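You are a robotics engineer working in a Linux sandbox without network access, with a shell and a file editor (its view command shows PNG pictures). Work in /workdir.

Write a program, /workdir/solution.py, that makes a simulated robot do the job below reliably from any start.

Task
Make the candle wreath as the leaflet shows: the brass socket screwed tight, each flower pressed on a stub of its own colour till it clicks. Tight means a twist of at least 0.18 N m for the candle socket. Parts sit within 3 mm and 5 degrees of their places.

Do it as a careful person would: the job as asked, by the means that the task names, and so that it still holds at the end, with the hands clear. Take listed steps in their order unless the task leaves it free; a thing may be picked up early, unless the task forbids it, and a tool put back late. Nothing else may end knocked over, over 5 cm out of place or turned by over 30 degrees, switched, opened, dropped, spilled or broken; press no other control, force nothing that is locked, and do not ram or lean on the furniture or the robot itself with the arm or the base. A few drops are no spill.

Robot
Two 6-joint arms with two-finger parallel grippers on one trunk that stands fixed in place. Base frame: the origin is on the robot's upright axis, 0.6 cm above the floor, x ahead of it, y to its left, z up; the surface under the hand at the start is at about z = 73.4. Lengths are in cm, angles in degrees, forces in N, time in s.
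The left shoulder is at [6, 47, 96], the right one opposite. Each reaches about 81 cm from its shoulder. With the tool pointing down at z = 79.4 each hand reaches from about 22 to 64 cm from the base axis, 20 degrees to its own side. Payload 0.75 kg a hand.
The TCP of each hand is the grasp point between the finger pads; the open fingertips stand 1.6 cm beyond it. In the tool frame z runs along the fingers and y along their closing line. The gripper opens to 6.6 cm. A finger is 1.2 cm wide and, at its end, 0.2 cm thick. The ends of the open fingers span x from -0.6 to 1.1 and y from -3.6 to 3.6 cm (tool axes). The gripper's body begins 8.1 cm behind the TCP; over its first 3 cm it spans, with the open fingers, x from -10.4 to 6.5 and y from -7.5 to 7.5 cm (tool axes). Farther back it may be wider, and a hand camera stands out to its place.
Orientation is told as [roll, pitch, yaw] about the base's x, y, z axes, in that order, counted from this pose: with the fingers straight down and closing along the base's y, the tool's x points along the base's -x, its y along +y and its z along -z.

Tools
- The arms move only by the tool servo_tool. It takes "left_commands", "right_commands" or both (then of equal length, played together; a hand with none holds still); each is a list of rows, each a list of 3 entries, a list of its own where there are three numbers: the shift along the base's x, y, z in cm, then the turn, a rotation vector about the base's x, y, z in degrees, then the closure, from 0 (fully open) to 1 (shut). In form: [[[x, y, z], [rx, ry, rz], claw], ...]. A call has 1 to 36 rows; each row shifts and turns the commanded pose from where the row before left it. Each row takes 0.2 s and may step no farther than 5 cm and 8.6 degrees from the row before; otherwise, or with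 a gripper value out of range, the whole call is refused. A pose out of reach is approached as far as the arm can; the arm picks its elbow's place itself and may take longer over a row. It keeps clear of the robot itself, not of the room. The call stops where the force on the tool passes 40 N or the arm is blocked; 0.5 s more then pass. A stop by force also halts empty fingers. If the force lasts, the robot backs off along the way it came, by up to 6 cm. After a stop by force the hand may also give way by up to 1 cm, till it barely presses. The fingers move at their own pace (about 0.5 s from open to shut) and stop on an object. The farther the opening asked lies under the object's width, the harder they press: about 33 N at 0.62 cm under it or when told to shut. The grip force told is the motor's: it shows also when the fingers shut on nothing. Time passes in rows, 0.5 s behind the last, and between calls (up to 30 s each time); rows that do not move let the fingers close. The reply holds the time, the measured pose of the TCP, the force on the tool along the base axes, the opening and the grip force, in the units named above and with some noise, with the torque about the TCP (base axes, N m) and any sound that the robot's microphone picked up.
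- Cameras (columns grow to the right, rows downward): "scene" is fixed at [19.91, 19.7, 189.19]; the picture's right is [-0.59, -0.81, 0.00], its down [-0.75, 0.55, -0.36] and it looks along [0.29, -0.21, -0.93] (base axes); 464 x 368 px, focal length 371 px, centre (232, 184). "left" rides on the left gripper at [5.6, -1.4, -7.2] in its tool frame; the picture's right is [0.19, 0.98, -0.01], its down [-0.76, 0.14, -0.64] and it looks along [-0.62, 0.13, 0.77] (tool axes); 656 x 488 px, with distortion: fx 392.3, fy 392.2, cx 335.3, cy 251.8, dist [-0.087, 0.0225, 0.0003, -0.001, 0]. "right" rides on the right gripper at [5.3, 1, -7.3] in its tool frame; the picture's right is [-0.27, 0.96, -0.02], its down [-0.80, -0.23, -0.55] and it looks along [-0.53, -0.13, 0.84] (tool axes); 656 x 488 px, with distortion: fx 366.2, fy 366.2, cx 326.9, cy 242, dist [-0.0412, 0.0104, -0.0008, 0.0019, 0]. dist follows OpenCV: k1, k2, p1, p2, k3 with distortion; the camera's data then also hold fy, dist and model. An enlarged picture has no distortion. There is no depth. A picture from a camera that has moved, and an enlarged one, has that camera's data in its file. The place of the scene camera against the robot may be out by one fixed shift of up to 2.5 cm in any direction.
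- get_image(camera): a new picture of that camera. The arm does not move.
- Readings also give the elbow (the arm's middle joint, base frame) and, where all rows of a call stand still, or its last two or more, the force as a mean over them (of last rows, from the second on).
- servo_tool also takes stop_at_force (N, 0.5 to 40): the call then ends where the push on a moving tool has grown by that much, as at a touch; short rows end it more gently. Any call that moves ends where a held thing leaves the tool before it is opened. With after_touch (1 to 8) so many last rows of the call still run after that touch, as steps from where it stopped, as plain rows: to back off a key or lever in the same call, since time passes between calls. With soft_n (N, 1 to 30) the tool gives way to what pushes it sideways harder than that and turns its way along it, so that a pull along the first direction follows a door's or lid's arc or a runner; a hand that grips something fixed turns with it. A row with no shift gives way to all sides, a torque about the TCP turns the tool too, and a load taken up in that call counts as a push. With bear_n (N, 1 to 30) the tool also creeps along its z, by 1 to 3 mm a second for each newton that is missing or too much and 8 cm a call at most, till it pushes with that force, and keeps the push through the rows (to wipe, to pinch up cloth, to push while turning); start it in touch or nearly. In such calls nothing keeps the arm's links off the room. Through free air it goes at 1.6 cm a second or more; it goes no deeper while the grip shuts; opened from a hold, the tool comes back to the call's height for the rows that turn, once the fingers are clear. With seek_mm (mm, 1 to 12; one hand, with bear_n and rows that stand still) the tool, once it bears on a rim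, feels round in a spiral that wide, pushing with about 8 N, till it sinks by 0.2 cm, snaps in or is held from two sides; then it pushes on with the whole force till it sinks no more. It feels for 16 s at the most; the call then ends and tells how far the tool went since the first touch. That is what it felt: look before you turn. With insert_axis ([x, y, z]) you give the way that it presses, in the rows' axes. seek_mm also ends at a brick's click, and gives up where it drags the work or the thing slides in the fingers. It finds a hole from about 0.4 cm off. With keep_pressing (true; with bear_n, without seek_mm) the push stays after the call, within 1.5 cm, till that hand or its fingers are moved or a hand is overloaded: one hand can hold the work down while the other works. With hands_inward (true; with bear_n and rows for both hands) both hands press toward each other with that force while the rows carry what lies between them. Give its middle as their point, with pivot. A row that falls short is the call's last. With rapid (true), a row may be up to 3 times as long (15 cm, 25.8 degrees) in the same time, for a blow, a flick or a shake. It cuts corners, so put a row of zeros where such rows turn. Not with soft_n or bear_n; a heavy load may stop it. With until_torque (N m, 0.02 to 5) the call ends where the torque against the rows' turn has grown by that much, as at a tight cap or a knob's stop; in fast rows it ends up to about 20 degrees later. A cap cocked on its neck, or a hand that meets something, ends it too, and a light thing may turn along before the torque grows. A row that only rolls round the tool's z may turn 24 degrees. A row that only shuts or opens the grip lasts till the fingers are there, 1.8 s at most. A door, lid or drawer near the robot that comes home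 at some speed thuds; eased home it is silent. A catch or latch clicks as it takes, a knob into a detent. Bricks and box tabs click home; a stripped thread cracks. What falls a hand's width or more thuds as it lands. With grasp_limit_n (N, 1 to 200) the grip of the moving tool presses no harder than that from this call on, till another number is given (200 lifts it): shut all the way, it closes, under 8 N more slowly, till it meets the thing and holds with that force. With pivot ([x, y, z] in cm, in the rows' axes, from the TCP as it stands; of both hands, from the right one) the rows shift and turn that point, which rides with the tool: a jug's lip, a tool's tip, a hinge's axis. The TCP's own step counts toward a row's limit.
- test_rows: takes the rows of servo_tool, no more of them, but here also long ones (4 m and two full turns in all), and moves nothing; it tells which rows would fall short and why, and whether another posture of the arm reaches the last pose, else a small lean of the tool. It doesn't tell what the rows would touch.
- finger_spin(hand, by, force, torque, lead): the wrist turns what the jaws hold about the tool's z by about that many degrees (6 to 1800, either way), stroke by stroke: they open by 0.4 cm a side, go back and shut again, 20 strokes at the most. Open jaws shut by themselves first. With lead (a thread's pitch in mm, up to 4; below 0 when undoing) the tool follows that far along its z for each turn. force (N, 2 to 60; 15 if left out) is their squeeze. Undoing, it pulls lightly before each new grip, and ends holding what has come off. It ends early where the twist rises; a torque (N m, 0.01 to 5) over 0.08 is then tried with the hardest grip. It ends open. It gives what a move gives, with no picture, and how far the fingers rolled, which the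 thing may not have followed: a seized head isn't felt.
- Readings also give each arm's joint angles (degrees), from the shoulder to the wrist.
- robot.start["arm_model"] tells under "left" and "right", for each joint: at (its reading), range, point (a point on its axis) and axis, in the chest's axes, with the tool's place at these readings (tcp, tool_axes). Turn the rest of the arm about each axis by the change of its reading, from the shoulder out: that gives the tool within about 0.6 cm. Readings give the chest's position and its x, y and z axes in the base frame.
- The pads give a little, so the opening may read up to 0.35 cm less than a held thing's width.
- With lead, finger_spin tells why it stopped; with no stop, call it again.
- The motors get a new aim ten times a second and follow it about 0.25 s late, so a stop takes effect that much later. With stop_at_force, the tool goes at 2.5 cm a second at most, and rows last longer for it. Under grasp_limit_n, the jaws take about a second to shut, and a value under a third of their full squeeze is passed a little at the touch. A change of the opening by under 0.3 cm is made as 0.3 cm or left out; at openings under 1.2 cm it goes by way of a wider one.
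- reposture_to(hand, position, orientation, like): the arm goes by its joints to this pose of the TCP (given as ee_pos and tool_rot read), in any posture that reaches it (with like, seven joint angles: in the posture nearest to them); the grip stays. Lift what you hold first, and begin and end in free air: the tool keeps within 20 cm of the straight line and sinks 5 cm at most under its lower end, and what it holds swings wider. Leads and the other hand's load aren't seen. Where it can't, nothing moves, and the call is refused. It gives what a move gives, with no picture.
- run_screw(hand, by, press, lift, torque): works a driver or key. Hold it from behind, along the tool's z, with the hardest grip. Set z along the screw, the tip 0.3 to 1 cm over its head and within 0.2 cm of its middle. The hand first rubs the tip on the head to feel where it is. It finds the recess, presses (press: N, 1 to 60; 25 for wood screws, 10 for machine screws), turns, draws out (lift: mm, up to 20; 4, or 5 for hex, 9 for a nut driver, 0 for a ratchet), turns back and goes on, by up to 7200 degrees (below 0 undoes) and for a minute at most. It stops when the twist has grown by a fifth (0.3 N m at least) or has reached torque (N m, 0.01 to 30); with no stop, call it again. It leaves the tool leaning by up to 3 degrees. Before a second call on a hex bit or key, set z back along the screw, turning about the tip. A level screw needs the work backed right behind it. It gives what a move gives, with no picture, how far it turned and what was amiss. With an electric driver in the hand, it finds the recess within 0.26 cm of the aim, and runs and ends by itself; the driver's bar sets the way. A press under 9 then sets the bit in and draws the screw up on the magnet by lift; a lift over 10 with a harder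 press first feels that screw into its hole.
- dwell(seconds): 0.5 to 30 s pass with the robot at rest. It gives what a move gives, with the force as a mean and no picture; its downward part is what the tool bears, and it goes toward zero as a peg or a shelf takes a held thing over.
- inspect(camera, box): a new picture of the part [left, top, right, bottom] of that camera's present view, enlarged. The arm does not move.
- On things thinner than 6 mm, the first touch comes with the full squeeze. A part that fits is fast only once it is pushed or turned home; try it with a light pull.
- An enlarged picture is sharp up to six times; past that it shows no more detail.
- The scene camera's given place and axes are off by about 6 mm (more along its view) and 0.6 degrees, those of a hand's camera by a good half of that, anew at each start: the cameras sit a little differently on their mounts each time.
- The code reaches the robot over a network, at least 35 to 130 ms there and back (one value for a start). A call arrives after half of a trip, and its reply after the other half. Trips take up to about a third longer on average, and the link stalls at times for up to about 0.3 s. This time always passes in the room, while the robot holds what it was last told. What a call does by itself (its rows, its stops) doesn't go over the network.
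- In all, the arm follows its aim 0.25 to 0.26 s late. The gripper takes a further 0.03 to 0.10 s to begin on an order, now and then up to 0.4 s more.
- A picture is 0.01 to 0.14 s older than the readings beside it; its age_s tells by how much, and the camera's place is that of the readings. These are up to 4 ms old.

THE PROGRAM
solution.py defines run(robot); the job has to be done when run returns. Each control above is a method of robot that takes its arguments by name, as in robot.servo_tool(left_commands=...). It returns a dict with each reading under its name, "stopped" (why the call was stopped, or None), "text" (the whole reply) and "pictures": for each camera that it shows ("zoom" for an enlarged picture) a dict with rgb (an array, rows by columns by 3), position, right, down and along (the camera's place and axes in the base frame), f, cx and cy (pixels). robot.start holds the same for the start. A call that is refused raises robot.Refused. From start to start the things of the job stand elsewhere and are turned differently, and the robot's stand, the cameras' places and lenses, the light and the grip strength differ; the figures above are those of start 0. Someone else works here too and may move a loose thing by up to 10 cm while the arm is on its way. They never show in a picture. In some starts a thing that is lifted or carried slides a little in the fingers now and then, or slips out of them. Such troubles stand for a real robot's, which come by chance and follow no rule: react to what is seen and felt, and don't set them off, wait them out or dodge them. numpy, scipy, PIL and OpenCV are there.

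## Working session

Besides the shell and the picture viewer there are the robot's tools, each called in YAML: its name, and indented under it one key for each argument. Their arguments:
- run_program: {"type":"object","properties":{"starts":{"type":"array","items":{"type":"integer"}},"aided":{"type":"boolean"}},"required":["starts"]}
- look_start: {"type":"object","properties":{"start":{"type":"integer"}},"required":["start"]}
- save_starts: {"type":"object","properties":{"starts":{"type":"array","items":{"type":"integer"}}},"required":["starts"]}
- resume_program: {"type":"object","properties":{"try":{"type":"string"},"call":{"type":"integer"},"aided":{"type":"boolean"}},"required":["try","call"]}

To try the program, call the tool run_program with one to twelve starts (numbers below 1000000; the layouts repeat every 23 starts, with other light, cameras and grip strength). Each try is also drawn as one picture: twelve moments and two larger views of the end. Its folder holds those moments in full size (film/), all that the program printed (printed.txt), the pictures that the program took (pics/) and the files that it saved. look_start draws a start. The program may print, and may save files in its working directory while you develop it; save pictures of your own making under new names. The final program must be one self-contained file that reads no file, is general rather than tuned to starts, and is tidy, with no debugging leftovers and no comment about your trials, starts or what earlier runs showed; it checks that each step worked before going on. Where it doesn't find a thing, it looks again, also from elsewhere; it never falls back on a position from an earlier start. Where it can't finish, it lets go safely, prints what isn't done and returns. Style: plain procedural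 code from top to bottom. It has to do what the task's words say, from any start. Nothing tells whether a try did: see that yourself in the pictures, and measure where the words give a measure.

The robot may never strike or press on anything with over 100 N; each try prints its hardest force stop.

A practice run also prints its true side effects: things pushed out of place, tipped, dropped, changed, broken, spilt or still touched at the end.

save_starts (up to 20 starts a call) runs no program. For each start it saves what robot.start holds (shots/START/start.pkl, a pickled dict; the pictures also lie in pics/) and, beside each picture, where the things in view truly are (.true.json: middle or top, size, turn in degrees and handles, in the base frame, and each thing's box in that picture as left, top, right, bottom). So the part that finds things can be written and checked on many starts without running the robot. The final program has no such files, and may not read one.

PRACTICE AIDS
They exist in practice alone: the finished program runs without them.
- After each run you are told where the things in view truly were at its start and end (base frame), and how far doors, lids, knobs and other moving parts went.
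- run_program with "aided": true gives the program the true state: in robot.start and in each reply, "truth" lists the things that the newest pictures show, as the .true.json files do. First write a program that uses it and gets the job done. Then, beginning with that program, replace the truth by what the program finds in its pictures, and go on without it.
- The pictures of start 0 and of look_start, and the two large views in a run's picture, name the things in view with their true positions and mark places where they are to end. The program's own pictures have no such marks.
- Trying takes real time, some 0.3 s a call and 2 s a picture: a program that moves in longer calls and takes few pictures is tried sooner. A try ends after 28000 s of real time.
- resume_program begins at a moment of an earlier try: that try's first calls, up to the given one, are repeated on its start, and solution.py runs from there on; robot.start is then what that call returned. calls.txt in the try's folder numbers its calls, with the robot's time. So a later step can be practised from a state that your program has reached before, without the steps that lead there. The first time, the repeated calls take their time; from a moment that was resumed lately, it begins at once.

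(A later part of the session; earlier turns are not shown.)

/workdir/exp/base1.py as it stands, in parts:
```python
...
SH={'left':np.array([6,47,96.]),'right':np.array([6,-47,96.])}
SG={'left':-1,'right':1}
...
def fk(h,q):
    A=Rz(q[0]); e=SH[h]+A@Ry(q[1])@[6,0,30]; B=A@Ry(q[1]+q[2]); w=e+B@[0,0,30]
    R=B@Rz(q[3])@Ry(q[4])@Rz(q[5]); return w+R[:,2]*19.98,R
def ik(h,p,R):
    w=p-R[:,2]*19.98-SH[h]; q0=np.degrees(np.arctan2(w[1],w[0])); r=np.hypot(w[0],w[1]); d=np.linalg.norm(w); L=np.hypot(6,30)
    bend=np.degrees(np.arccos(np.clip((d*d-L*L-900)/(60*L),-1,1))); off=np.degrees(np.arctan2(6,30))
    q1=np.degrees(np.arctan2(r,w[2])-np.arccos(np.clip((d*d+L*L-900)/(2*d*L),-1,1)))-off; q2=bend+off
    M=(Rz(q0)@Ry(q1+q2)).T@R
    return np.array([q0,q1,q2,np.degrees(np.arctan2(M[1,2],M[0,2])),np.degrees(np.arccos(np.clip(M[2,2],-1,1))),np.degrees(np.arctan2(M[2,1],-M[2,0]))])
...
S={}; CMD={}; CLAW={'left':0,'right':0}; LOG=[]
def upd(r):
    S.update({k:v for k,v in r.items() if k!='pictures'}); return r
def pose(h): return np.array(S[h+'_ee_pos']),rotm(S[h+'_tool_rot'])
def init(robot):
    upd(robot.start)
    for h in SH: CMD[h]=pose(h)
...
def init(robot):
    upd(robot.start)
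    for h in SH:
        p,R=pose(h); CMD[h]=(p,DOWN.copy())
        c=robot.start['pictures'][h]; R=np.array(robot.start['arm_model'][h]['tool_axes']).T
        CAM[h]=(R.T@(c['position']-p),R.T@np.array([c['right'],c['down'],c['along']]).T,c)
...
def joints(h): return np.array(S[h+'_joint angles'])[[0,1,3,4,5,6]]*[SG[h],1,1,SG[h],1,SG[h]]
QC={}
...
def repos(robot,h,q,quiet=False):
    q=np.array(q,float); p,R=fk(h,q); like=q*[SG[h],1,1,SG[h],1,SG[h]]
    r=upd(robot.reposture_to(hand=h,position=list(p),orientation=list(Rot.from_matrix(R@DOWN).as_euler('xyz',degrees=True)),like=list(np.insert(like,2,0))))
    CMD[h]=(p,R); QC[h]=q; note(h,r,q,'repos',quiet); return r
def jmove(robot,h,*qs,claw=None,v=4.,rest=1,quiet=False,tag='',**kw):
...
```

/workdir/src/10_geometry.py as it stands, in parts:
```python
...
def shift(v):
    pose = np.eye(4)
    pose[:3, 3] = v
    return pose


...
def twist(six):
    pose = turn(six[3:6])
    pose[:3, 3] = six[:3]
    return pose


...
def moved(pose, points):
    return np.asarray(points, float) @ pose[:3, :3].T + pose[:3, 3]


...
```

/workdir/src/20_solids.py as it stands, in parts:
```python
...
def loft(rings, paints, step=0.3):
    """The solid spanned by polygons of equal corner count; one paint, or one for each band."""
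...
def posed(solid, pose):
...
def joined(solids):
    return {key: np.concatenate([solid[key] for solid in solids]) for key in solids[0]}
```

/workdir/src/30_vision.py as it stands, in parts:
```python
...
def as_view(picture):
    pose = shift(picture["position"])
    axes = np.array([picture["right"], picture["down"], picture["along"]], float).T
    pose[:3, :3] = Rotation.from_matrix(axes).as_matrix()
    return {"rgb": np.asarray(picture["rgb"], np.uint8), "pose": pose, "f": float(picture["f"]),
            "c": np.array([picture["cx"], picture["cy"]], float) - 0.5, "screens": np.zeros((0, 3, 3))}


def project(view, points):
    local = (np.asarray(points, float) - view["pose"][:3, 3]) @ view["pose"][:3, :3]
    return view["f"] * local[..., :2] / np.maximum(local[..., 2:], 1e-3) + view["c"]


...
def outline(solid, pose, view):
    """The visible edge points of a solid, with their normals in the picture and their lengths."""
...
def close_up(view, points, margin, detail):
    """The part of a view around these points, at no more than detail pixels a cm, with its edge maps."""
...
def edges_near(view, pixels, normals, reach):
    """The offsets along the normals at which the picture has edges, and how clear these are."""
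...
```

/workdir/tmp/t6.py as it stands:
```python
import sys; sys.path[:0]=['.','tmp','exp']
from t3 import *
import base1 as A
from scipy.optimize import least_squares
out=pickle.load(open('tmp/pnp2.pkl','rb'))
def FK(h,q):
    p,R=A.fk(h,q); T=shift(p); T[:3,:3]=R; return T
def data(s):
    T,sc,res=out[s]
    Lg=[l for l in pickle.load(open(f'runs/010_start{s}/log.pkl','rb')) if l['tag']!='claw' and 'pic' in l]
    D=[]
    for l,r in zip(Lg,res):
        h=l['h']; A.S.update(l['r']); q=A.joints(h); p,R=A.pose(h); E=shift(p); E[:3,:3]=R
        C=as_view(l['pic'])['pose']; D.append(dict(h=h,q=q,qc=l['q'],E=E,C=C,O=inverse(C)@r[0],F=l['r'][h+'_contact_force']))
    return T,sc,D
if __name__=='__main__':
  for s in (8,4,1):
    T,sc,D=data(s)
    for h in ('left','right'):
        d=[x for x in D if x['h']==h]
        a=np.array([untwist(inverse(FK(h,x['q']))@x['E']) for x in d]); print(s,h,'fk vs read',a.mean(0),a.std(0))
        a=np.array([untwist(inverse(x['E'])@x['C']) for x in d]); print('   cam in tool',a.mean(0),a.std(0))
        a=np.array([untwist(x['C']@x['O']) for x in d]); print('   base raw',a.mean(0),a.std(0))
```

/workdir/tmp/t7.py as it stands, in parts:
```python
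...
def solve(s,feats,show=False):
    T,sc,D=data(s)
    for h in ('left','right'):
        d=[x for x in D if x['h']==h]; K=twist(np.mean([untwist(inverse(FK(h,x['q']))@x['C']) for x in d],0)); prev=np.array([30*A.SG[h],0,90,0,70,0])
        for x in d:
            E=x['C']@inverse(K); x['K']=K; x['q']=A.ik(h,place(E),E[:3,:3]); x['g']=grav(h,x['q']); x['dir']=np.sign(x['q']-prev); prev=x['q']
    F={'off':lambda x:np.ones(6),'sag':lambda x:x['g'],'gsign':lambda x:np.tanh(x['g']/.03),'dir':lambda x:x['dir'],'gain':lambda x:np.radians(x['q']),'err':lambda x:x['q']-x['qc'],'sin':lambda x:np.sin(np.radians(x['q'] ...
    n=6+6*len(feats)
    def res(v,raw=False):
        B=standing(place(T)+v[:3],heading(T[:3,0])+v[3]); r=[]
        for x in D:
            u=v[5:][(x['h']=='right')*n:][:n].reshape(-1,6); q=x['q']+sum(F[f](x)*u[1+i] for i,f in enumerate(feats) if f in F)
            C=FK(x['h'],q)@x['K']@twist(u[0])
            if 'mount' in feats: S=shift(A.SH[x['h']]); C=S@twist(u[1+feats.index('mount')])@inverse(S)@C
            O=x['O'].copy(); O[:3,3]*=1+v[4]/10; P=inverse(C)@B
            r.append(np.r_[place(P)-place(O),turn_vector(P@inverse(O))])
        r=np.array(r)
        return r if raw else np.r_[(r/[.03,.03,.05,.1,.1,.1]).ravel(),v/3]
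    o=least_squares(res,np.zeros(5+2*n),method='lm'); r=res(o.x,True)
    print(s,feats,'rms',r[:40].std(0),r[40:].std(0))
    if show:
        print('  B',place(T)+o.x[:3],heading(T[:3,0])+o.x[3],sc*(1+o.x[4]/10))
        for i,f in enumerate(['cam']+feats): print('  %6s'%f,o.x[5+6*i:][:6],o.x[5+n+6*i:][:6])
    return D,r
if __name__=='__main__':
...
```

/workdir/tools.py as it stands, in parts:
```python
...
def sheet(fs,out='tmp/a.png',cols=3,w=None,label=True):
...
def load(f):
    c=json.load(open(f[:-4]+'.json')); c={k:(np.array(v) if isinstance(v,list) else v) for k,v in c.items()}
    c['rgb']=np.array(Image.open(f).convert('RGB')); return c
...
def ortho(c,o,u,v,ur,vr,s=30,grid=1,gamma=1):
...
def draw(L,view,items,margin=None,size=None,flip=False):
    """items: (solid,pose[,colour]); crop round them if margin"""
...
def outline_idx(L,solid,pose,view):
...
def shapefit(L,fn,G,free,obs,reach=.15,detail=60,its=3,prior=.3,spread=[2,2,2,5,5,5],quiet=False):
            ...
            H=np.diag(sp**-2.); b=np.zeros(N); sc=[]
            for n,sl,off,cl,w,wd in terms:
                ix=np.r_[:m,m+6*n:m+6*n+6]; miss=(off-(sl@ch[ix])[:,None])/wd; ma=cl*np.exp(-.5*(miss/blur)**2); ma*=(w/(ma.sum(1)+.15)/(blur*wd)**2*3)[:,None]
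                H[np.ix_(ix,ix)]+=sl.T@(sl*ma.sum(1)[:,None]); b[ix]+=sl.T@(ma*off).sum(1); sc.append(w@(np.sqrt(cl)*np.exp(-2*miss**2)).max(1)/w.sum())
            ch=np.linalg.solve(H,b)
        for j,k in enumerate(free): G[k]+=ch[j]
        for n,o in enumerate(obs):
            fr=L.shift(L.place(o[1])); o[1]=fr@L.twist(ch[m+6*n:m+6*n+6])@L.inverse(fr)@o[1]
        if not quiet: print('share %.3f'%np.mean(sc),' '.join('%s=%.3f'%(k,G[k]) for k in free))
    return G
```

View /workdir/tmp/a.png

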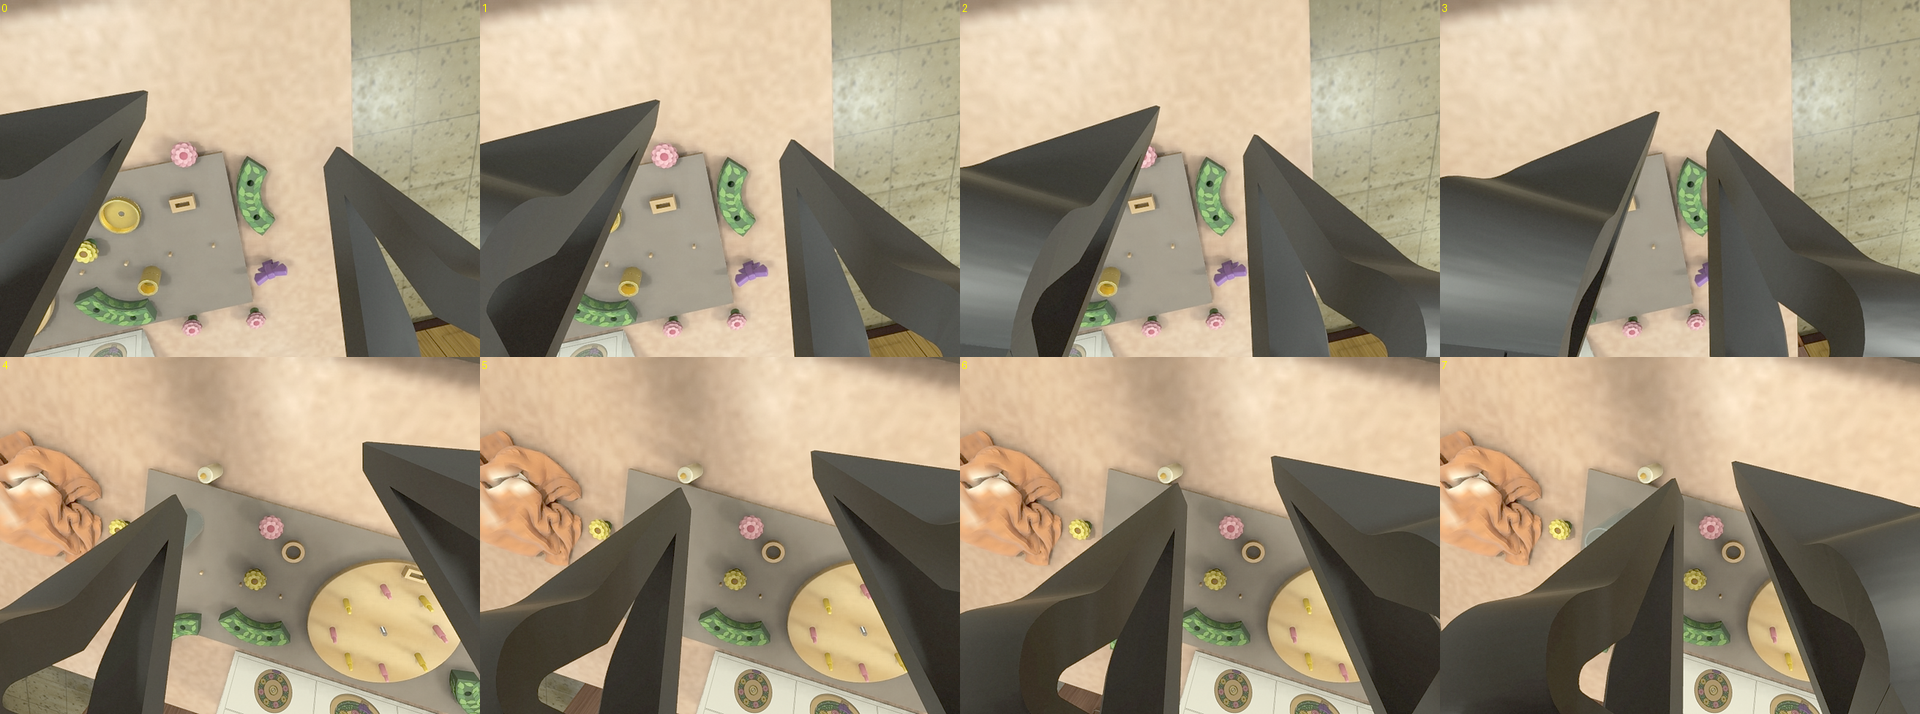

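```bash
cd /workdir && sed -i 's/^    return D,r$/    return D,r,o.x/' tmp/t7.py && cat > tmp/t9.py <<'EOF'
import sys; sys.path[:0]=['.','tmp','exp']
from t7 import *
M={}
for s in (8,4,1):
    D,r,x=solve(s,['off'],True)
    for i,h in enumerate(('left','right')):
        u=x[5+12*i:][:12]; M[s,h]=([d for d in D if d['h']==h][0]['K']@twist(u[:6]),u[6:])
    solve(s,['off','mount'],True)
pickle.dump(M,open('tmp/mounts.pkl','wb'))
ims=[]
for s in (8,4,1):
  Lg=[l for l in pickle.load(open(f'runs/010_start{s}/log.pkl','rb')) if l['tag']=='claw' and 'pic' in l]
  for l in Lg[::4]:
    h=l['h']; K=M[s,h][0]; c=dict(l['pic'],position=K[:3,3],right=K[:3,0],down=K[:3,1],along=K[:3,2]); w=l['r'][h+'_gripper_width']
    for sg in (-1,1): ims.append(ortho(c,[0,sg*w/2,0],X,Z,(-3,3),(-5,3),50,1,.6))
sheet(ims,cols=6)
EOF
python3 tmp/t9.py
```

```text
8 ['off'] rms [0.02  0.025 0.024 0.128 0.08  0.042] [0.025 0.024 0.032 0.094 0.054 0.048]
  B [56.503  4.21  76.293] 0.029211613361776564 0.9800668051065557
     cam [-0.649 -0.297 -0.118  0.146 -0.014 -0.077] [-0.112 -0.116 -0.522  0.134 -0.119 -0.176]
     off [ 0.58  -0.003 -0.369 -2.753  0.156 -0.113] [ 1.345  0.316 -0.013 -4.876  0.278 -0.087]
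8 ['off', 'mount'] rms [0.013 0.013 0.016 0.049 0.028 0.027] [0.022 0.019 0.023 0.038 0.046 0.034]
  B [56.279  4.353 76.095] -0.2056972469808477 0.9760928801061364
     cam [-0.577 -0.453  0.081  0.049 -0.045  0.14 ] [-0.213 -0.161 -0.351  0.111  0.028 -0.003]
     off [ 0.337 -0.247 -0.291 -2.679  0.161  0.081] [ 0.565  0.106  0.011 -4.825  0.333 -0.039]
   mount [-0.212  0.074 -0.032 -0.096  0.413  0.338] [-0.452  0.423 -0.164 -0.352 -0.093  0.564]
4 ['off'] rms [0.019 0.02  0.025 0.09  0.05  0.043] [0.018 0.017 0.02  0.077 0.044 0.052]
  B [ 53.366 -11.128  77.262] -1.1710885668442341 0.9203271897609067
     cam [-0.136 -0.151  0.392 -0.153  0.937 -0.904] [-0.104 -0.234 -0.086 -0.057 -0.842  0.711]
     off [-0.092  0.333 -0.416 -0.488 -0.368 -1.311] [ 0.425  0.062  0.274 -2.126 -0.188  1.081]
4 ['off', 'mount'] rms [0.017 0.019 0.024 0.036 0.028 0.024] [0.011 0.012 0.019 0.04  0.039 0.028]
  B [ 53.18  -11.302  77.201] -1.297877421971939 0.91941926498697
     cam [-0.061 -0.1    0.411 -0.071  0.846 -0.994] [-0.168 -0.222 -0.051 -0.02  -0.758  0.776]
     off [-0.072  0.479 -0.409 -0.511 -0.384 -1.311] [ 0.118  0.029  0.281 -2.101 -0.17   1.069]
   mount [-0.166 -0.167 -0.12  -0.026 -0.243 -0.073] [-0.315  0.026 -0.082 -0.132 -0.092  0.119]
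1 ['off'] rms [0.025 0.022 0.021 0.112 0.046 0.057] [0.028 0.026 0.032 0.073 0.054 0.052]
  B [62.408  7.028 77.282] -5.758685463918899 0.9596074782242611
     cam [ 0.206  0.146  0.224  0.555 -1.582  1.82 ] [ 0.52   0.025  0.031  0.249 -0.567 -0.058]
     off [-0.999  0.254 -0.215  2.483  1.09   2.462] [ 0.822  0.034  0.138 -2.601  1.309  0.331]
1 ['off', 'mount'] rms [0.015 0.016 0.024 0.058 0.039 0.036] [0.023 0.026 0.026 0.031 0.039 0.03 ]
  B [62.158  7.472 77.145] -5.408627765118587 0.9582614857673525
     cam [ 0.308  0.056  0.276  0.45  -1.705  1.7  ] [ 0.361 -0.044  0.059  0.154 -0.391 -0.1  ]
     off [-0.301  0.086 -0.175  2.445  1.113  2.451] [ 0.422 -0.299  0.226 -2.609  1.353  0.178]
   mount [-0.531 -0.026 -0.062  0.306 -0.007 -0.302] [-0.158  0.488 -0.081 -0.198  0.222  0.422]
```

View /workdir/tmp/a.png

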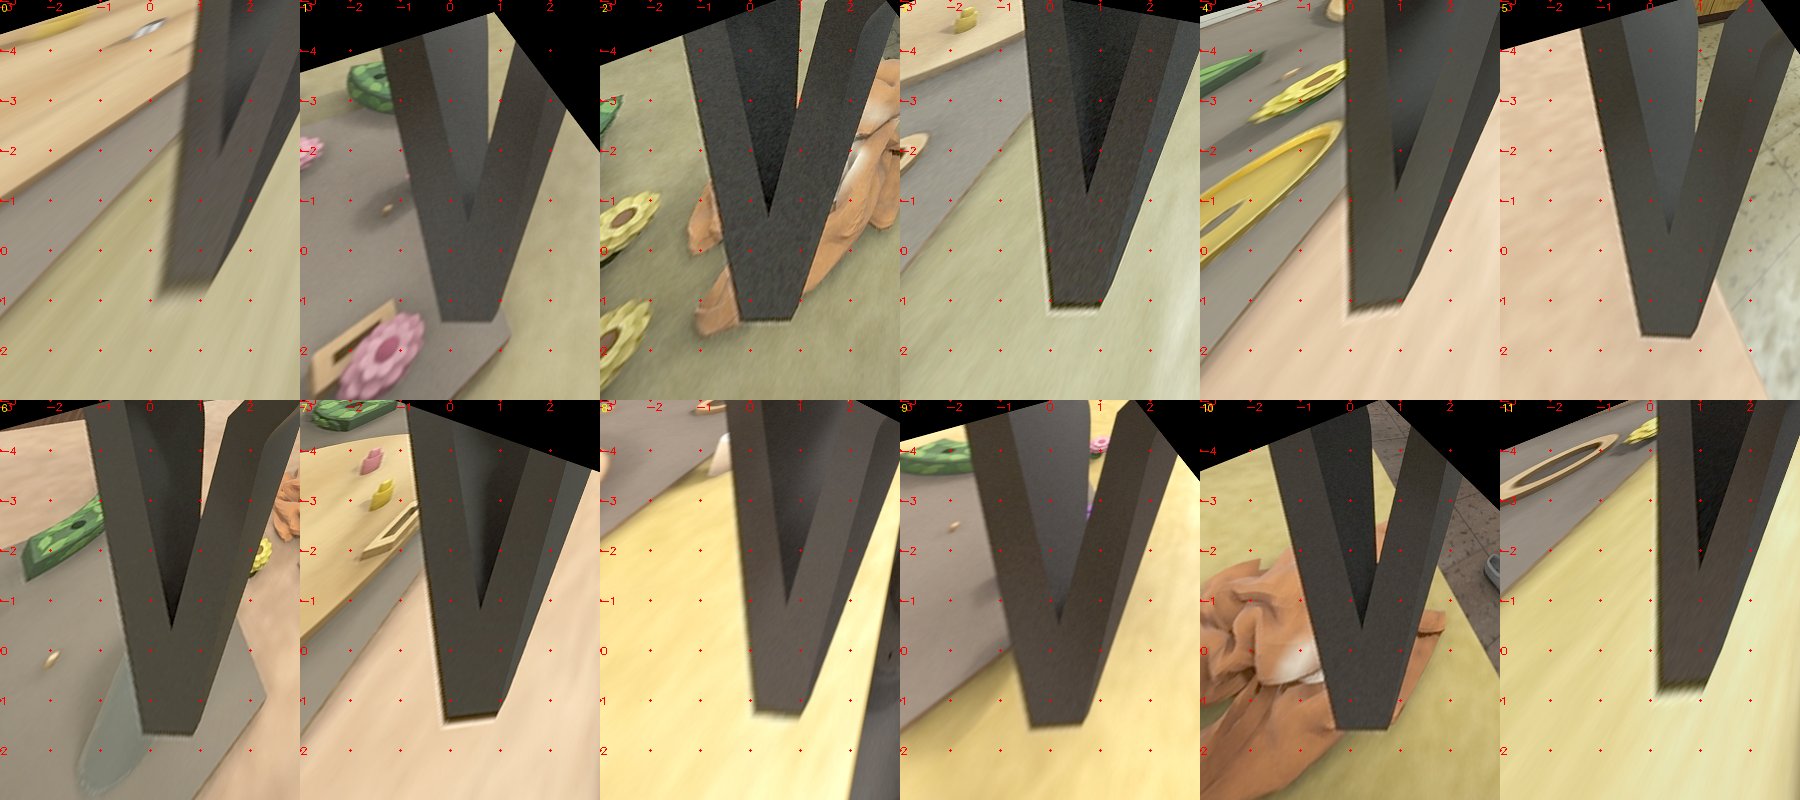

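```bash
cd /workdir && cat > tmp/t10.py <<'EOF'
import sys; sys.path[:0]=['.','tmp','exp']
from t3 import *
M=pickle.load(open('tmp/mounts.pkl','rb'))
F=dict(zt=1.6,xa=-.25,xb=.8,g0=.03,t0=.2,xa1=-1.4,xb1=1.9,g1=.3,t1=1.5,u1=1.5,xa2=-1.4,xb2=1.9)
def finger(F,sg):
    g=type('g',(),F)
    r=[np.array([[g.xa1,g.g1,-3],[g.xb1,g.g1,-3],[g.xb1,g.t1,-3],[g.xa1,g.t1,-3]]),np.array([[g.xa,g.g0,g.zt],[g.xb,g.g0,g.zt],[g.xb,g.t0,g.zt],[g.xa,g.t0,g.zt]])]
    r.append(np.tile(r[1].mean(0),(4,1))); r=np.array(r)*[1,sg,1]
    return loft(r[:,::sg],'other',.1)
def both(F): return joined([posed(finger(F,1),shift([0,0,0])),posed(finger(F,-1),shift([0,-500,0]))])
obs=[];keys=[]
for s in (8,4,1):
  Lg=[l for l in pickle.load(open(f'runs/010_start{s}/log.pkl','rb')) if l['tag']=='claw' and 'pic' in l]
  for h in ('left','right'):
    vs=[]
    for l in Lg:
        if l['h']!=h: continue
        w=l['r'][h+'_gripper_width']
        for y in (-w/2,-500+w/2): vs.append(dict(as_view(l['pic']),pose=shift([0,y,0])@M[s,h][0]))
    obs.append(vs); keys.append((s,h))
# own GN: shape + camera twist per obs
from scipy.optimize import least_squares
free=['zt','xa','xb','g0','t0','xa1','xb1','g1','t1']; tw=np.zeros((6,6))
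F={k:v+.0013 for k,v in F.items()}
for reach in (.4,.3,.2,.2,.1,.1,.06,.06):
    m=len(free); N=m+36; terms=[]
    for n,vs in enumerate(obs):
        for k,v0 in enumerate(vs):
            sg=1-2*(k%2); w=M[keys[n]][0][1,3]-v0['pose'][1,3]-(500 if sg<0 else 0)
            v0=dict(v0,pose=M[keys[n]][0]); S=finger(F,sg); T=twist(tw[n])@shift([0,w,0])
            v=close_up(v0,moved(T,S['skin']),1,min(60,8/reach)); i=outline_idx(L,S,T,v); p,nr,wt=outline(S,T,v); px=project(v,p)
            sl=[((project(v,moved(T,finger(dict(F,**{f:F[f]+1e-6}),sg)['edge'][i]))-px)*nr).sum(1)*1e6 for f in free]+[((project(v,moved(twist(e),p))-px)*nr).sum(1)*1e3 for e in np.eye(6)*1e-3]
            wd=max(reach*v['per_cm'],2.5); terms.append((n,np.array(sl).T,*edges_near(v,px,nr,1.5*wd),wt,wd))
    ch=np.zeros(N); sp=np.r_[[1]*m,np.tile([.1,.1,.1,.3,.3,1],6)]; st=np.r_[np.zeros(m),tw.ravel()]
    for blur in np.geomspace(.7,.3,6):
        H=np.diag(sp**-2.); b=-st/sp**2; sc=[]
        for n,sl,off,cl,w,wd in terms:
            ix=np.r_[:m,m+6*n:m+6*n+6]; miss=(off-(sl@ch[ix])[:,None])/wd; ma=cl*np.exp(-.5*(miss/blur)**2); ma*=(w/(ma.sum(1)+.15)/(blur*wd)**2*3)[:,None]
            H[np.ix_(ix,ix)]+=sl.T@(sl*ma.sum(1)[:,None]); b[ix]+=sl.T@(ma*off).sum(1); sc.append(w@(np.sqrt(cl)*np.exp(-2*miss**2)).max(1)/w.sum())
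        ch=np.linalg.solve(H,b)
    for j,k in enumerate(free): F[k]+=ch[j]
    tw+=ch[m:].reshape(6,6); print('share %.3f'%np.mean(sc),' '.join('%s=%.3f'%(k,F[k]) for k in free))
for k,t in zip(keys,tw): print(k,t)
ims=[]
for n in (0,3):
  for k in (0,4):
    w=M[keys[n]][0][1,3]-obs[n][k]['pose'][1,3]; v=dict(obs[n][k],pose=M[keys[n]][0]); v['rgb']=((v['rgb']/255.)**.55*255).astype(np.uint8)
    ims.append(draw(L,v,[(finger(F,sg),twist(tw[n])@shift([0,sg*w,0])) for sg in (1,-1)]))
sheet(ims,cols=2)
EOF
python3 tmp/t10.py
```

```text
share 0.885 zt=1.553 xa=-0.229 xb=0.889 g0=0.030 t0=-0.019 xa1=-1.782 xb1=1.770 g1=0.451 t1=1.961
share 0.883 zt=1.488 xa=-0.189 xb=0.896 g0=0.008 t0=-0.001 xa1=-1.820 xb1=1.686 g1=0.464 t1=2.185
share 0.888 zt=1.495 xa=-0.176 xb=0.882 g0=0.001 t0=0.006 xa1=-1.791 xb1=1.689 g1=0.450 t1=2.189
share 0.890 zt=1.482 xa=-0.178 xb=0.868 g0=0.001 t0=0.055 xa1=-1.795 xb1=1.693 g1=0.451 t1=2.178
share 0.884 zt=1.465 xa=-0.169 xb=0.831 g0=-0.005 t0=0.147 xa1=-1.765 xb1=1.710 g1=0.437 t1=2.136
share 0.893 zt=1.465 xa=-0.171 xb=0.833 g0=-0.004 t0=0.147 xa1=-1.765 xb1=1.710 g1=0.437 t1=2.136
share 0.877 zt=1.470 xa=-0.171 xb=0.829 g0=-0.003 t0=0.154 xa1=-1.761 xb1=1.712 g1=0.433 t1=2.123
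share 0.878 zt=1.470 xa=-0.171 xb=0.829 g0=-0.003 t0=0.154 xa1=-1.761 xb1=1.712 g1=0.434 t1=2.124
(8, 'left') [ 0.024 -0.055 -0.123 -0.078 -0.143 -0.472]
(8, 'right') [ 0.041  0.05  -0.131  0.152 -0.052 -0.396]
(4, 'left') [-0.01  -0.079  0.14  -0.267 -0.241 -1.514]
(4, 'right') [ 0.018  0.051  0.126  0.133 -0.19   1.137]
(1, 'left') [-0.031 -0.064 -0.017 -0.231 -0.039  2.228]
(1, 'right') [-0.045  0.097  0.006  0.22  -0.014  0.217]
```

View /workdir/tmp/a.png

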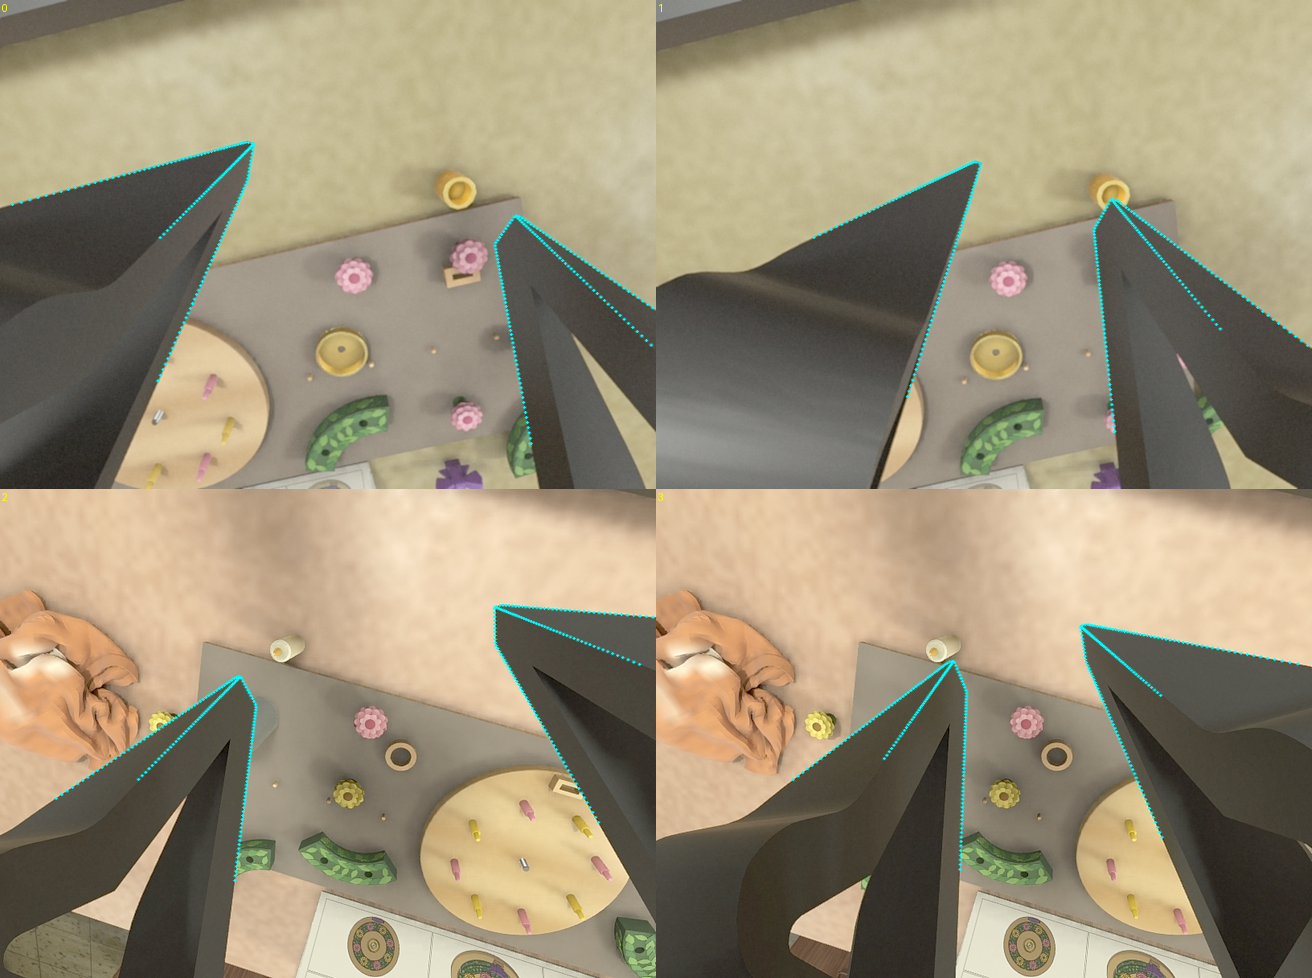

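```bash
cd /workdir
cat > tmp/t11.py <<'EOF'
import sys; sys.path[:0]=['.','tmp','exp']
from t6 import *
np.set_printoptions(precision=1,suppress=True,linewidth=200)
Lg=pickle.load(open('runs/006_start1/log.pkl','rb')); print(len(Lg),Lg[0].keys())
pq=None
for l in Lg[:70]:
    h=l['h']; A.S.update(l['r']); q=A.joints(h); qc=l['q'] if 'q' in l else A.ik(h,*l['cmd'])
    print(h[0],l['r']['t'],(qc-(qc if pq is None else pq))+0.,(q-qc)+0.); pq=qc
EOF
python3 tmp/t11.py | cut -c1-110 | head -64
```

```text
196 dict_keys(['h', 'cmd', 'r'])
l 2.6 [0. 0. 0. 0. 0. 0.] [ 0.4 -0.2  0.4 -1.1  0.5  0.8]
l 4.2 [ 0.1 -0.1  0.6  0.1 -0.5  0.4] [ 0.3  0.  -0.4 -1.2  0.9  0.9]
l 5.4 [ 0.8 -0.6 -1.9 -0.7  0.6 -2.7] [ 0.1  0.6  0.2 -1.   0.4  1.1]
l 6.5 [-2.2 -0.   0.7  0.3  0.4  3.4] [ 0.3  0.5 -0.6 -1.5  0.4  1.3]
l 8.7 [ 4.  -0.6  1.2  2.1 -0.2 -2.5] [ 0.2  1.2 -0.7 -1.7  0.5  1.4]
l 10.3 [-3.6  1.8 -2.7 -2.2 -0.5  2.6] [ 0.2 -0.2  0.3 -0.9  0.4  0.7]
l 11.5 [ 1.  -0.6  2.   0.7  0.8 -1.5] [-0.   0.5 -0.6 -1.2  0.3  0.9]
l 12.7 [ 0.3  0.4  0.1 -0.3 -0.   1. ] [-0.   0.1 -0.5 -1.1  0.4  0.9]
l 13.9 [ 0.9  0.1 -1.3  0.1  0.2 -1.9] [ 0.1 -0.1  0.4 -1.2  0.1  1.2]
l 15.1 [-0.5  1.  -1.2 -1.3 -1.5 -1.1] [ 0.3 -0.2  0.4 -0.9  0.7  1. ]
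l 16.3 [-1.4 -1.1  2.1  2.9  2.2  3. ] [ 0.4  0.9 -0.2 -1.8  0.2  1.1]
l 18.5 [ 0.5  0.4  1.3 -2.2  0.5 -2. ] [ 0.1  0.5 -0.5 -1.2  0.4  1.4]
l 20.6 [ 0.2 -0.7 -0.4  0.7 -2.   1.2] [ 0.2  1.2 -0.1 -1.5  0.8  1. ]
l 21.8 [-2.8  1.2  0.6  2.5 -1.3  3.5] [ 0.4 -0.1 -0.3 -1.9  0.3  1.5]
l 24.0 [ 4.1 -1.7 -1.9 -2.3  2.5 -3.2] [ 0.1  1.4  0.2 -1.3  0.5  1.3]
l 25.6 [-2.9 -1.   1.2  0.7 -1.2 -1.2] [ 0.3  1.5 -0.6 -1.2  0.8  1.1]
l 26.8 [ 1.   1.2 -0.3 -1.7  0.3  0.9] [ 0.1  0.3 -0.3 -1.1  0.4  0.9]
l 28.4 [ 0.3  0.4  0.5 -0.1  1.3  0.9] [ 0.2 -0.1 -0.2 -1.4  0.3  1.3]
l 29.6 [ 0.4  0.  -0.4  0.8 -1.8 -0.8] [ 0.2 -0.1  0.2 -1.6  0.6  1.5]
l 31.2 [-1.8  0.  -0.8 -1.1 -0.6  0.3] [ 0.3  0.  -0.  -1.1  0.9  0.8]
l 33.4 [ 1.8 -0.3  0.9  1.5  1.4 -1. ] [ 0.1  0.3 -0.5 -1.2  0.3  1. ]
l 35.5 [ 0.3  0.9  0.4  0.3  0.3 -0. ] [ 0.3 -0.1 -0.3 -1.7  0.3  1.4]
l 37.7 [-0.8 -1.7  0.3 -1.1 -0.6 -0.1] [ 0.4  1.5 -0.7 -1.   0.7  0.8]
l 39.9 [ 0.1 -0.7 -0.8  0.2 -1.3 -1.5] [ 0.3  1.3  0.1 -1.6  0.3  1.4]
l 41.5 [-0.3  1.  -0.5  1.9  1.1  2.5] [ 0.5  0.3  0.3 -1.7  0.2  1. ]
l 43.7 [ 1.9  1.4  1.3 -1.8  1.   0.3] [ 0.1 -0.2 -0.3 -1.1  0.2  1.1]
l 45.9 [-1.7 -1.4 -0.8 -0.6 -1.  -0.4] [ 0.2  1.1  0.2 -1.1  0.6  1.1]
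l 47.5 [ 1.3  0.  -1.2  1.6 -0.9  2.8] [ 0.2  1.1  0.5 -1.6  0.5  1. ]
l 49.7 [-2.2 -3.5 -1.7  1.1  0.9 -3.3] [ 0.4  1.6  0.1 -1.5  0.3  1.4]
l 51.3 [-1.6  2.7  1.7 -1.  -1.2 -0.7] [ 0.5 -0.1 -0.4 -1.4  0.3  1.4]
l 52.5 [ 2.8  1.4  0.8 -1.1  0.9  1.1] [ 0.3 -0.  -0.7 -0.9  0.3  1. ]
l 54.2 [-10.2  24.8 -29.9  -0.   -9.6   0.1] [ 0.1  0.   0.8 -1.6  0.   1.6]
l 55.4 [ 0.   0.7 -0.2  0.2 -0.1  0.2] [ 0.1 -0.1  1.  -1.8 -0.3  1.5]
l 57.6 [-0.2 -1.   1.2 -0.2 -0.5 -0.4] [ 0.3  0.9 -0.2 -1.6  0.2  1.9]
l 59.2 [ 0.   0.7 -0.6 -0.   0.5 -0.1] [ 0.3  0.2  0.6 -1.3 -0.5  1.2]
l 61.4 [-0.3 -0.   0.2 -0.3 -0.2 -0.2] [ 0.5  0.2  0.3 -1.7  0.1  2. ]
l 63.6 [-2.7 -1.5  0.8  0.   1.2  0. ] [ 0.3  1.7 -0.1 -1.5 -0.1  1.3]
l 65.8 [ 3.2  1.  -0.5  0.2 -1.2  0.5] [ 0.1  0.7  0.5 -1.5  0.2  1.5]
l 67.0 [ 2.1 -1.7  0.8  1.8 -1.   0.3] [ 0.3  1.9 -0.  -1.7  0.   1.5]
l 69.2 [ 0.2  1.1 -2.1 -2.8  1.  -0.3] [ 0.1  0.7  0.7 -1.5 -0.3  1.7]
l 70.8 [-2.5  0.6  0.   0.8  1.2  0.3] [ 0.4  0.1  0.7 -2.1 -0.2  2. ]
l 73.0 [-0.2 -0.2  0.4  0.3 -1.1 -0.7] [ 0.5  0.3  0.  -1.7  0.2  2. ]
l 74.1 [ 1.3 -0.5 -0.4 -1.1 -5.6  0.6] [ 0.2  0.7  0.3 -1.9  0.2  2. ]
l 76.3 [-1.2  0.6  0.7  0.7  5.4 -0. ] [ 0.5  0.2  0.2 -1.8 -0.2  1.8]
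l 78.5 [ 0.   0.4 -0.3  0.4  0.1  0.1] [ 0.5  0.   0.5 -1.8 -0.2  1.7]
l 80.1 [ 0.9  0.4 -3.7  0.2  0.4 -0.4] [ 0.2  0.2  0.4 -1.7  0.2  1.6]
l 81.7 [-0.6 -0.4  3.7 -0.4  0.4 -0.2] [ 0.3  0.8 -0.1 -2.  -0.1  1.7]
l 83.3 [ 0.  -0.4 -0.  -0.1 -0.2  0.4] [ 0.2  1.1 -0.1 -1.7  0.1  1.3]
l 85.5 [-1.2  0.5  1.   0.2  0.2 -0.5] [ 0.5  0.6  0.1 -2.  -0.2  2.1]
l 87.7 [ 0.8 -0.  -2.5  0.8 -0.6  0.7] [-0.   0.6  0.2 -1.4  0.4  1.3]
l 89.8 [ 0.6 -1.4  2.7 -2.3 -0.8 -0.1] [-0.   2.  -0.4 -1.6  0.   1.7]
l 92.0 [-0.   0.8 -2.6  1.5  1.   1.5] [ 0.1  1.1  0.3 -1.9  0.2  1.6]
l 93.2 [-0.7  0.9  1.3 -0.1  0.5 -1.7] [ 0.5  0.3  0.1 -2.  -0.1  2.1]
l 94.9 [ 0.7  0.2  1.1 -1.1  1.6  1. ] [-0.   0.1  0.2 -1.5 -0.3  1.5]
l 96.5 [-1.  -1.8 -0.9  0.7 -2.8 -0.1] [ 0.2  1.9  0.5 -1.7  0.3  1.3]
l 98.7 [ 0.7  1.2  0.3  0.3  0.6 -0.5] [ 0.   0.7  0.5 -1.8 -0.5  1.7]
l 100.9 [ 0.6  2.1 -2.6 -2.6 -1.6 -0. ] [ 0.  -0.2  1.2 -1.6  0.2  1.8]
l 102.5 [-1.4 -4.3  0.9  0.9  2.5  1.3] [ 0.4  1.9  0.2 -2.  -0.2  1.9]
l 103.7 [ 0.6  0.8  2.3  2.2  2.5 -3.8] [ 0.   1.1  0.  -1.3  0.   1.1]
l 105.2 [ 0.9  0.8 -0.5 -1.6 -1.1  0.8] [-0.   0.3  0.5 -1.3 -0.2  1.3]
l 106.8 [-0.8  0.7 -0.7  1.5 -2.1  1.7] [ 0.4 -0.2  1.1 -1.9 -0.   1.7]
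l 109.0 [-0.6 -0.6  0.2 -0.2  0.2 -0. ] [ 0.3  0.3  0.6 -1.3 -0.1  1.5]
l 110.8 [  0.9  10.2 -20.1  20.1   4.8  19.7] [ 0.1  0.6 -0.7 -2.5  1.   1.9]
```

```bash
cd /workdir && cat > exp/e11.py <<'EOF'
def run(robot):
    init(robot); rng=np.random.default_rng(1); out=[]
    for h in SH: repos(robot,h,[85*SG[h],-25,115,0,90,0],quiet=True)
    for h,q0 in (('left',[-40,45,45,10,75,20]),('right',[40,20,90,-10,60,0])):
        q0=np.array(q0,float); repos(robot,h,q0,quiet=True); q=q0.copy(); d=np.ones(6)
        for i in range(70):
            d=np.where(rng.random(6)<.25,-d,d); d=np.where(np.abs(q-q0)>2.5,-np.sign(q-q0),d)
            q=q+d*rng.uniform(0,1,6)**2*[.6,1.5,1.5,.8,.8,.8]
            jmove(robot,h,(q+QC[h])/2,q,rest=1,quiet=True); a=ik(h,*pose(h)); b=a
            if i%3==0: upd(robot.dwell(seconds=3)); b=ik(h,*pose(h))
            out.append((h,q,a,b,S[h+'_contact_force'],S[h+'_moment']))
        repos(robot,h,[85*SG[h],-25,115,0,90,0],quiet=True)
    pickle.dump(out,open('fr.pkl','wb'))
EOF
python3 - <<'EOF'
import sys; sys.path[:0]=['/workdir/exp']
from base1 import *
print(fk('left',[-40,48,48,10,75,20])[0],fk('right',[40,23,93,-10,60,0])[0])
EOF
```

```text
[53.58135168 11.44927837 89.03677431] [ 42.95319505 -19.91490185  88.42456456]
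```

```bash
cd /workdir && cat exp/base1.py exp/e11.py > solution.py
```

```text
(no output)
```

run_program:
  starts: [1,24]

```text
start 1: the program ran to its end; ended at 350 s after 194 calls; force stops 0; side effects: none; picture: runs/011_start1/film.png
truly, at the start (base frame, cm): leafy arc middle [77.5, 39.7, 76.8], turned 103.0 degrees; leafy arc middle [74.2, 22.3, 76.8], turned -48.0 degrees; leafy arc middle [69.0, -11.7, 76.8], turned -46.0 degrees; leafy arc middle [70.7, -34.2, 76.8], turned 9.0 degrees; brass drip ring middle [36.4, 25.5, 75.3], turned -32.0 degrees; battery candle middle [44.9, 0.9, 78.6], turned -93.0 degrees; clear chimney middle [47.2, -33.5, 80.9], turned 58.0 degrees; purple bow middle [60.1, 50.3, 76.4], turned -80.0 degrees; pink silk flower middle [51.8, 44.1, 77.3], turned 20.0 degrees; yellow silk flower middle [59.5, 26.9, 77.3], turned 175.0 degrees; pink silk flower middle [47.7, 22.4, 76.2], turned 173.0 degrees; yellow silk flower middle [48.2, -8.7, 77.3], turned -46.0 degrees; pink silk flower middle [52.9, -21.0, 77.3], turned 162.0 degrees; yellow silk flower middle [57.5, -38.7, 76.2], turned 171.0 degrees; pink silk flower middle [72.8, 52.2, 76.2], turned -10.0 degrees; yellow silk flower middle [44.9, -28.1, 77.3], turned 56.0 degrees
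truly, at the end (base frame, cm): leafy arc middle [77.5, 39.7, 76.8], turned 103.0 degrees; leafy arc middle [74.2, 22.3, 76.8], turned -48.0 degrees; leafy arc middle [69.0, -11.7, 76.8], turned -46.0 degrees; leafy arc middle [70.7, -34.2, 76.8], turned 9.0 degrees; brass drip ring middle [36.4, 25.5, 75.3], turned -32.0 degrees; battery candle middle [44.9, 0.9, 78.6], turned -93.0 degrees; clear chimney middle [47.2, -33.5, 80.9], turned 58.0 degrees; purple bow middle [60.1, 50.3, 76.4], turned -80.0 degrees; pink silk flower middle [51.8, 44.1, 77.3], turned 20.0 degrees; yellow silk flower middle [59.5, 26.9, 77.3], turned 175.0 degrees; pink silk flower middle [47.7, 22.4, 76.2], turned 173.0 degrees; yellow silk flower middle [48.2, -8.7, 77.3], turned -46.0 degrees; pink silk flower middle [52.9, -21.0, 77.3], turned 162.0 degrees; yellow silk flower middle [57.5, -38.7, 76.2], turned 171.0 degrees; pink silk flower middle [72.8, 52.2, 76.2], turned -10.0 degrees; yellow silk flower middle [44.9, -28.1, 77.3], turned 56.0 degrees

start 24: the program ran to its end; ended at 344 s after 194 calls; force stops 0; side effects: none; picture: runs/011_start24/film.png
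truly, at the start (base frame, cm): leafy arc middle [77.5, 39.7, 76.8], turned 103.0 degrees; leafy arc middle [74.2, 22.3, 76.8], turned -48.0 degrees; leafy arc middle [69.0, -11.7, 76.8], turned -46.0 degrees; leafy arc middle [70.7, -34.2, 76.8], turned 9.0 degrees; brass drip ring middle [36.4, 25.5, 75.3], turned -32.0 degrees; battery candle middle [44.9, 0.9, 78.6], turned -93.0 degrees; clear chimney middle [47.2, -33.5, 80.9], turned 58.0 degrees; purple bow middle [60.1, 50.3, 76.4], turned -80.0 degrees; pink silk flower middle [51.8, 44.1, 77.3], turned 20.0 degrees; yellow silk flower middle [59.5, 26.9, 77.3], turned 175.0 degrees; pink silk flower middle [47.7, 22.4, 76.2], turned 173.0 degrees; yellow silk flower middle [48.2, -8.7, 77.3], turned -46.0 degrees; pink silk flower middle [52.9, -21.0, 77.3], turned 162.0 degrees; yellow silk flower middle [57.5, -38.7, 76.2], turned 171.0 degrees; pink silk flower middle [72.8, 52.2, 76.2], turned -10.0 degrees; yellow silk flower middle [44.9, -28.1, 77.3], turned 56.0 degrees
truly, at the end (base frame, cm): leafy arc middle [77.5, 39.7, 76.8], turned 103.0 degrees; leafy arc middle [74.2, 22.3, 76.8], turned -48.0 degrees; leafy arc middle [69.0, -11.7, 76.8], turned -46.0 degrees; leafy arc middle [70.7, -34.2, 76.8], turned 9.0 degrees; brass drip ring middle [36.4, 25.5, 75.3], turned -32.0 degrees; battery candle middle [44.9, 0.9, 78.6], turned -93.0 degrees; clear chimney middle [47.2, -33.5, 80.9], turned 58.0 degrees; purple bow middle [60.1, 50.3, 76.4], turned -80.0 degrees; pink silk flower middle [51.8, 44.1, 77.3], turned 20.0 degrees; yellow silk flower middle [59.5, 26.9, 77.3], turned 175.0 degrees; pink silk flower middle [47.7, 22.4, 76.2], turned 173.0 degrees; yellow silk flower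 middle [48.2, -8.7, 77.3], turned -46.0 degrees; pink silk flower middle [52.9, -21.0, 77.3], turned 162.0 degrees; yellow silk flower middle [57.5, -38.7, 76.2], turned 171.0 degrees; pink silk flower middle [72.8, 52.2, 76.2], turned -10.0 degrees; yellow silk flower middle [44.9, -28.1, 77.3], turned 56.0 degrees
```

```bash
cd /workdir && cat >> tools.py <<'EOF'
def plot(series,w=600,h=300,title='',line=True):
    im=np.full((h,w,3),255,np.uint8); P=np.concatenate([np.c_[x,y] for x,y in series]); lo=P.min(0); hi=P.max(0)+1e-9
    for (x,y),c in zip(series,[(0,0,255),(255,0,0),(0,160,0),(200,120,0),(150,0,150),(0,150,150)]*3):
        p=((np.c_[x,y]-lo)/(hi-lo)*[w-20,-(h-30)]+[10,h-15]).astype(np.int32)
        if line: cv2.polylines(im,[p],False,c,1,cv2.LINE_AA)
        for u in p: cv2.circle(im,tuple(map(int,u)),2,c,-1)
    cv2.putText(im,'%s x %.2f..%.2f y %.2f..%.2f'%(title,lo[0],hi[0],lo[1],hi[1]),(5,12),0,.45,(0,0,0)); return im
EOF
python3 - <<'EOF'
import pickle
from tools import *
np.set_printoptions(precision=3,suppress=True,linewidth=200)
ims=[]
for s in (1,24):
  O=pickle.load(open(f'runs/011_start{s}/fr.pkl','rb'))
  for h in ('left','right'):
    q,a,b=[np.array([o[k] for o in O if o[0]==h]) for k in (1,2,3)]
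    print(s,h,'creep',(b-a)[::3].mean(0),(b-a)[::3].std(0))
    mv=a[1:]-b[:-1]; e=(q-a)[1:]
    for d in (1,-1): print('   lead dir',d,np.array([e[d*mv[:,j]>.08,j].mean() for j in range(6)]),np.array([e[d*mv[:,j]>.08,j].std() for j in range(6)]))
    if s==1 and h=='left': ims+=[plot([(np.arange(70),x[:,j]) for x in (q,a,b)],title='j%d'%j) for j in range(6)]
sheet(ims,cols=3,label=False)
EOF
```

```text
1 left creep [-0.     0.005 -0.002 -0.001 -0.004  0.004] [0.005 0.028 0.048 0.013 0.041 0.023]
   lead dir 1 [ 0.159 -0.697 -0.477  0.232 -0.076  0.033] [0.048 0.496 0.306 0.162 0.254 0.146]
   lead dir -1 [-0.219 -2.057 -0.56  -0.02   0.108 -0.147] [0.084 0.444 0.286 0.114 0.256 0.108]
1 right creep [-0.004 -0.002 -0.     0.007  0.001 -0.015] [0.019 0.007 0.013 0.025 0.01  0.038]
   lead dir 1 [ 0.142 -0.27  -0.256  0.031  0.069  0.085] [0.059 0.138 0.151 0.169 0.198 0.198]
   lead dir -1 [-0.168 -1.792 -0.71  -0.173  0.019 -0.053] [0.089 0.096 0.203 0.136 0.204 0.179]
24 left creep [-0.    -0.     0.001  0.002 -0.015 -0.   ] [0.005 0.042 0.074 0.034 0.07  0.037]
   lead dir 1 [ 0.118 -0.633 -0.543  0.189  0.003 -0.003] [0.056 0.477 0.365 0.132 0.285 0.136]
   lead dir -1 [-0.148 -1.774 -0.593  0.021  0.056 -0.1  ] [0.087 0.763 0.392 0.146 0.316 0.134]
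24 right creep [-0.001 -0.003  0.002  0.    -0.004  0.   ] [0.002 0.013 0.02  0.001 0.026 0.005]
   lead dir 1 [ 0.136 -0.3   -0.176  0.095 -0.01   0.064] [0.094 0.117 0.272 0.153 0.201 0.101]
   lead dir -1 [-0.201 -1.853 -0.728 -0.162 -0.071 -0.103] [0.092 0.141 0.177 0.143 0.205 0.142]
```

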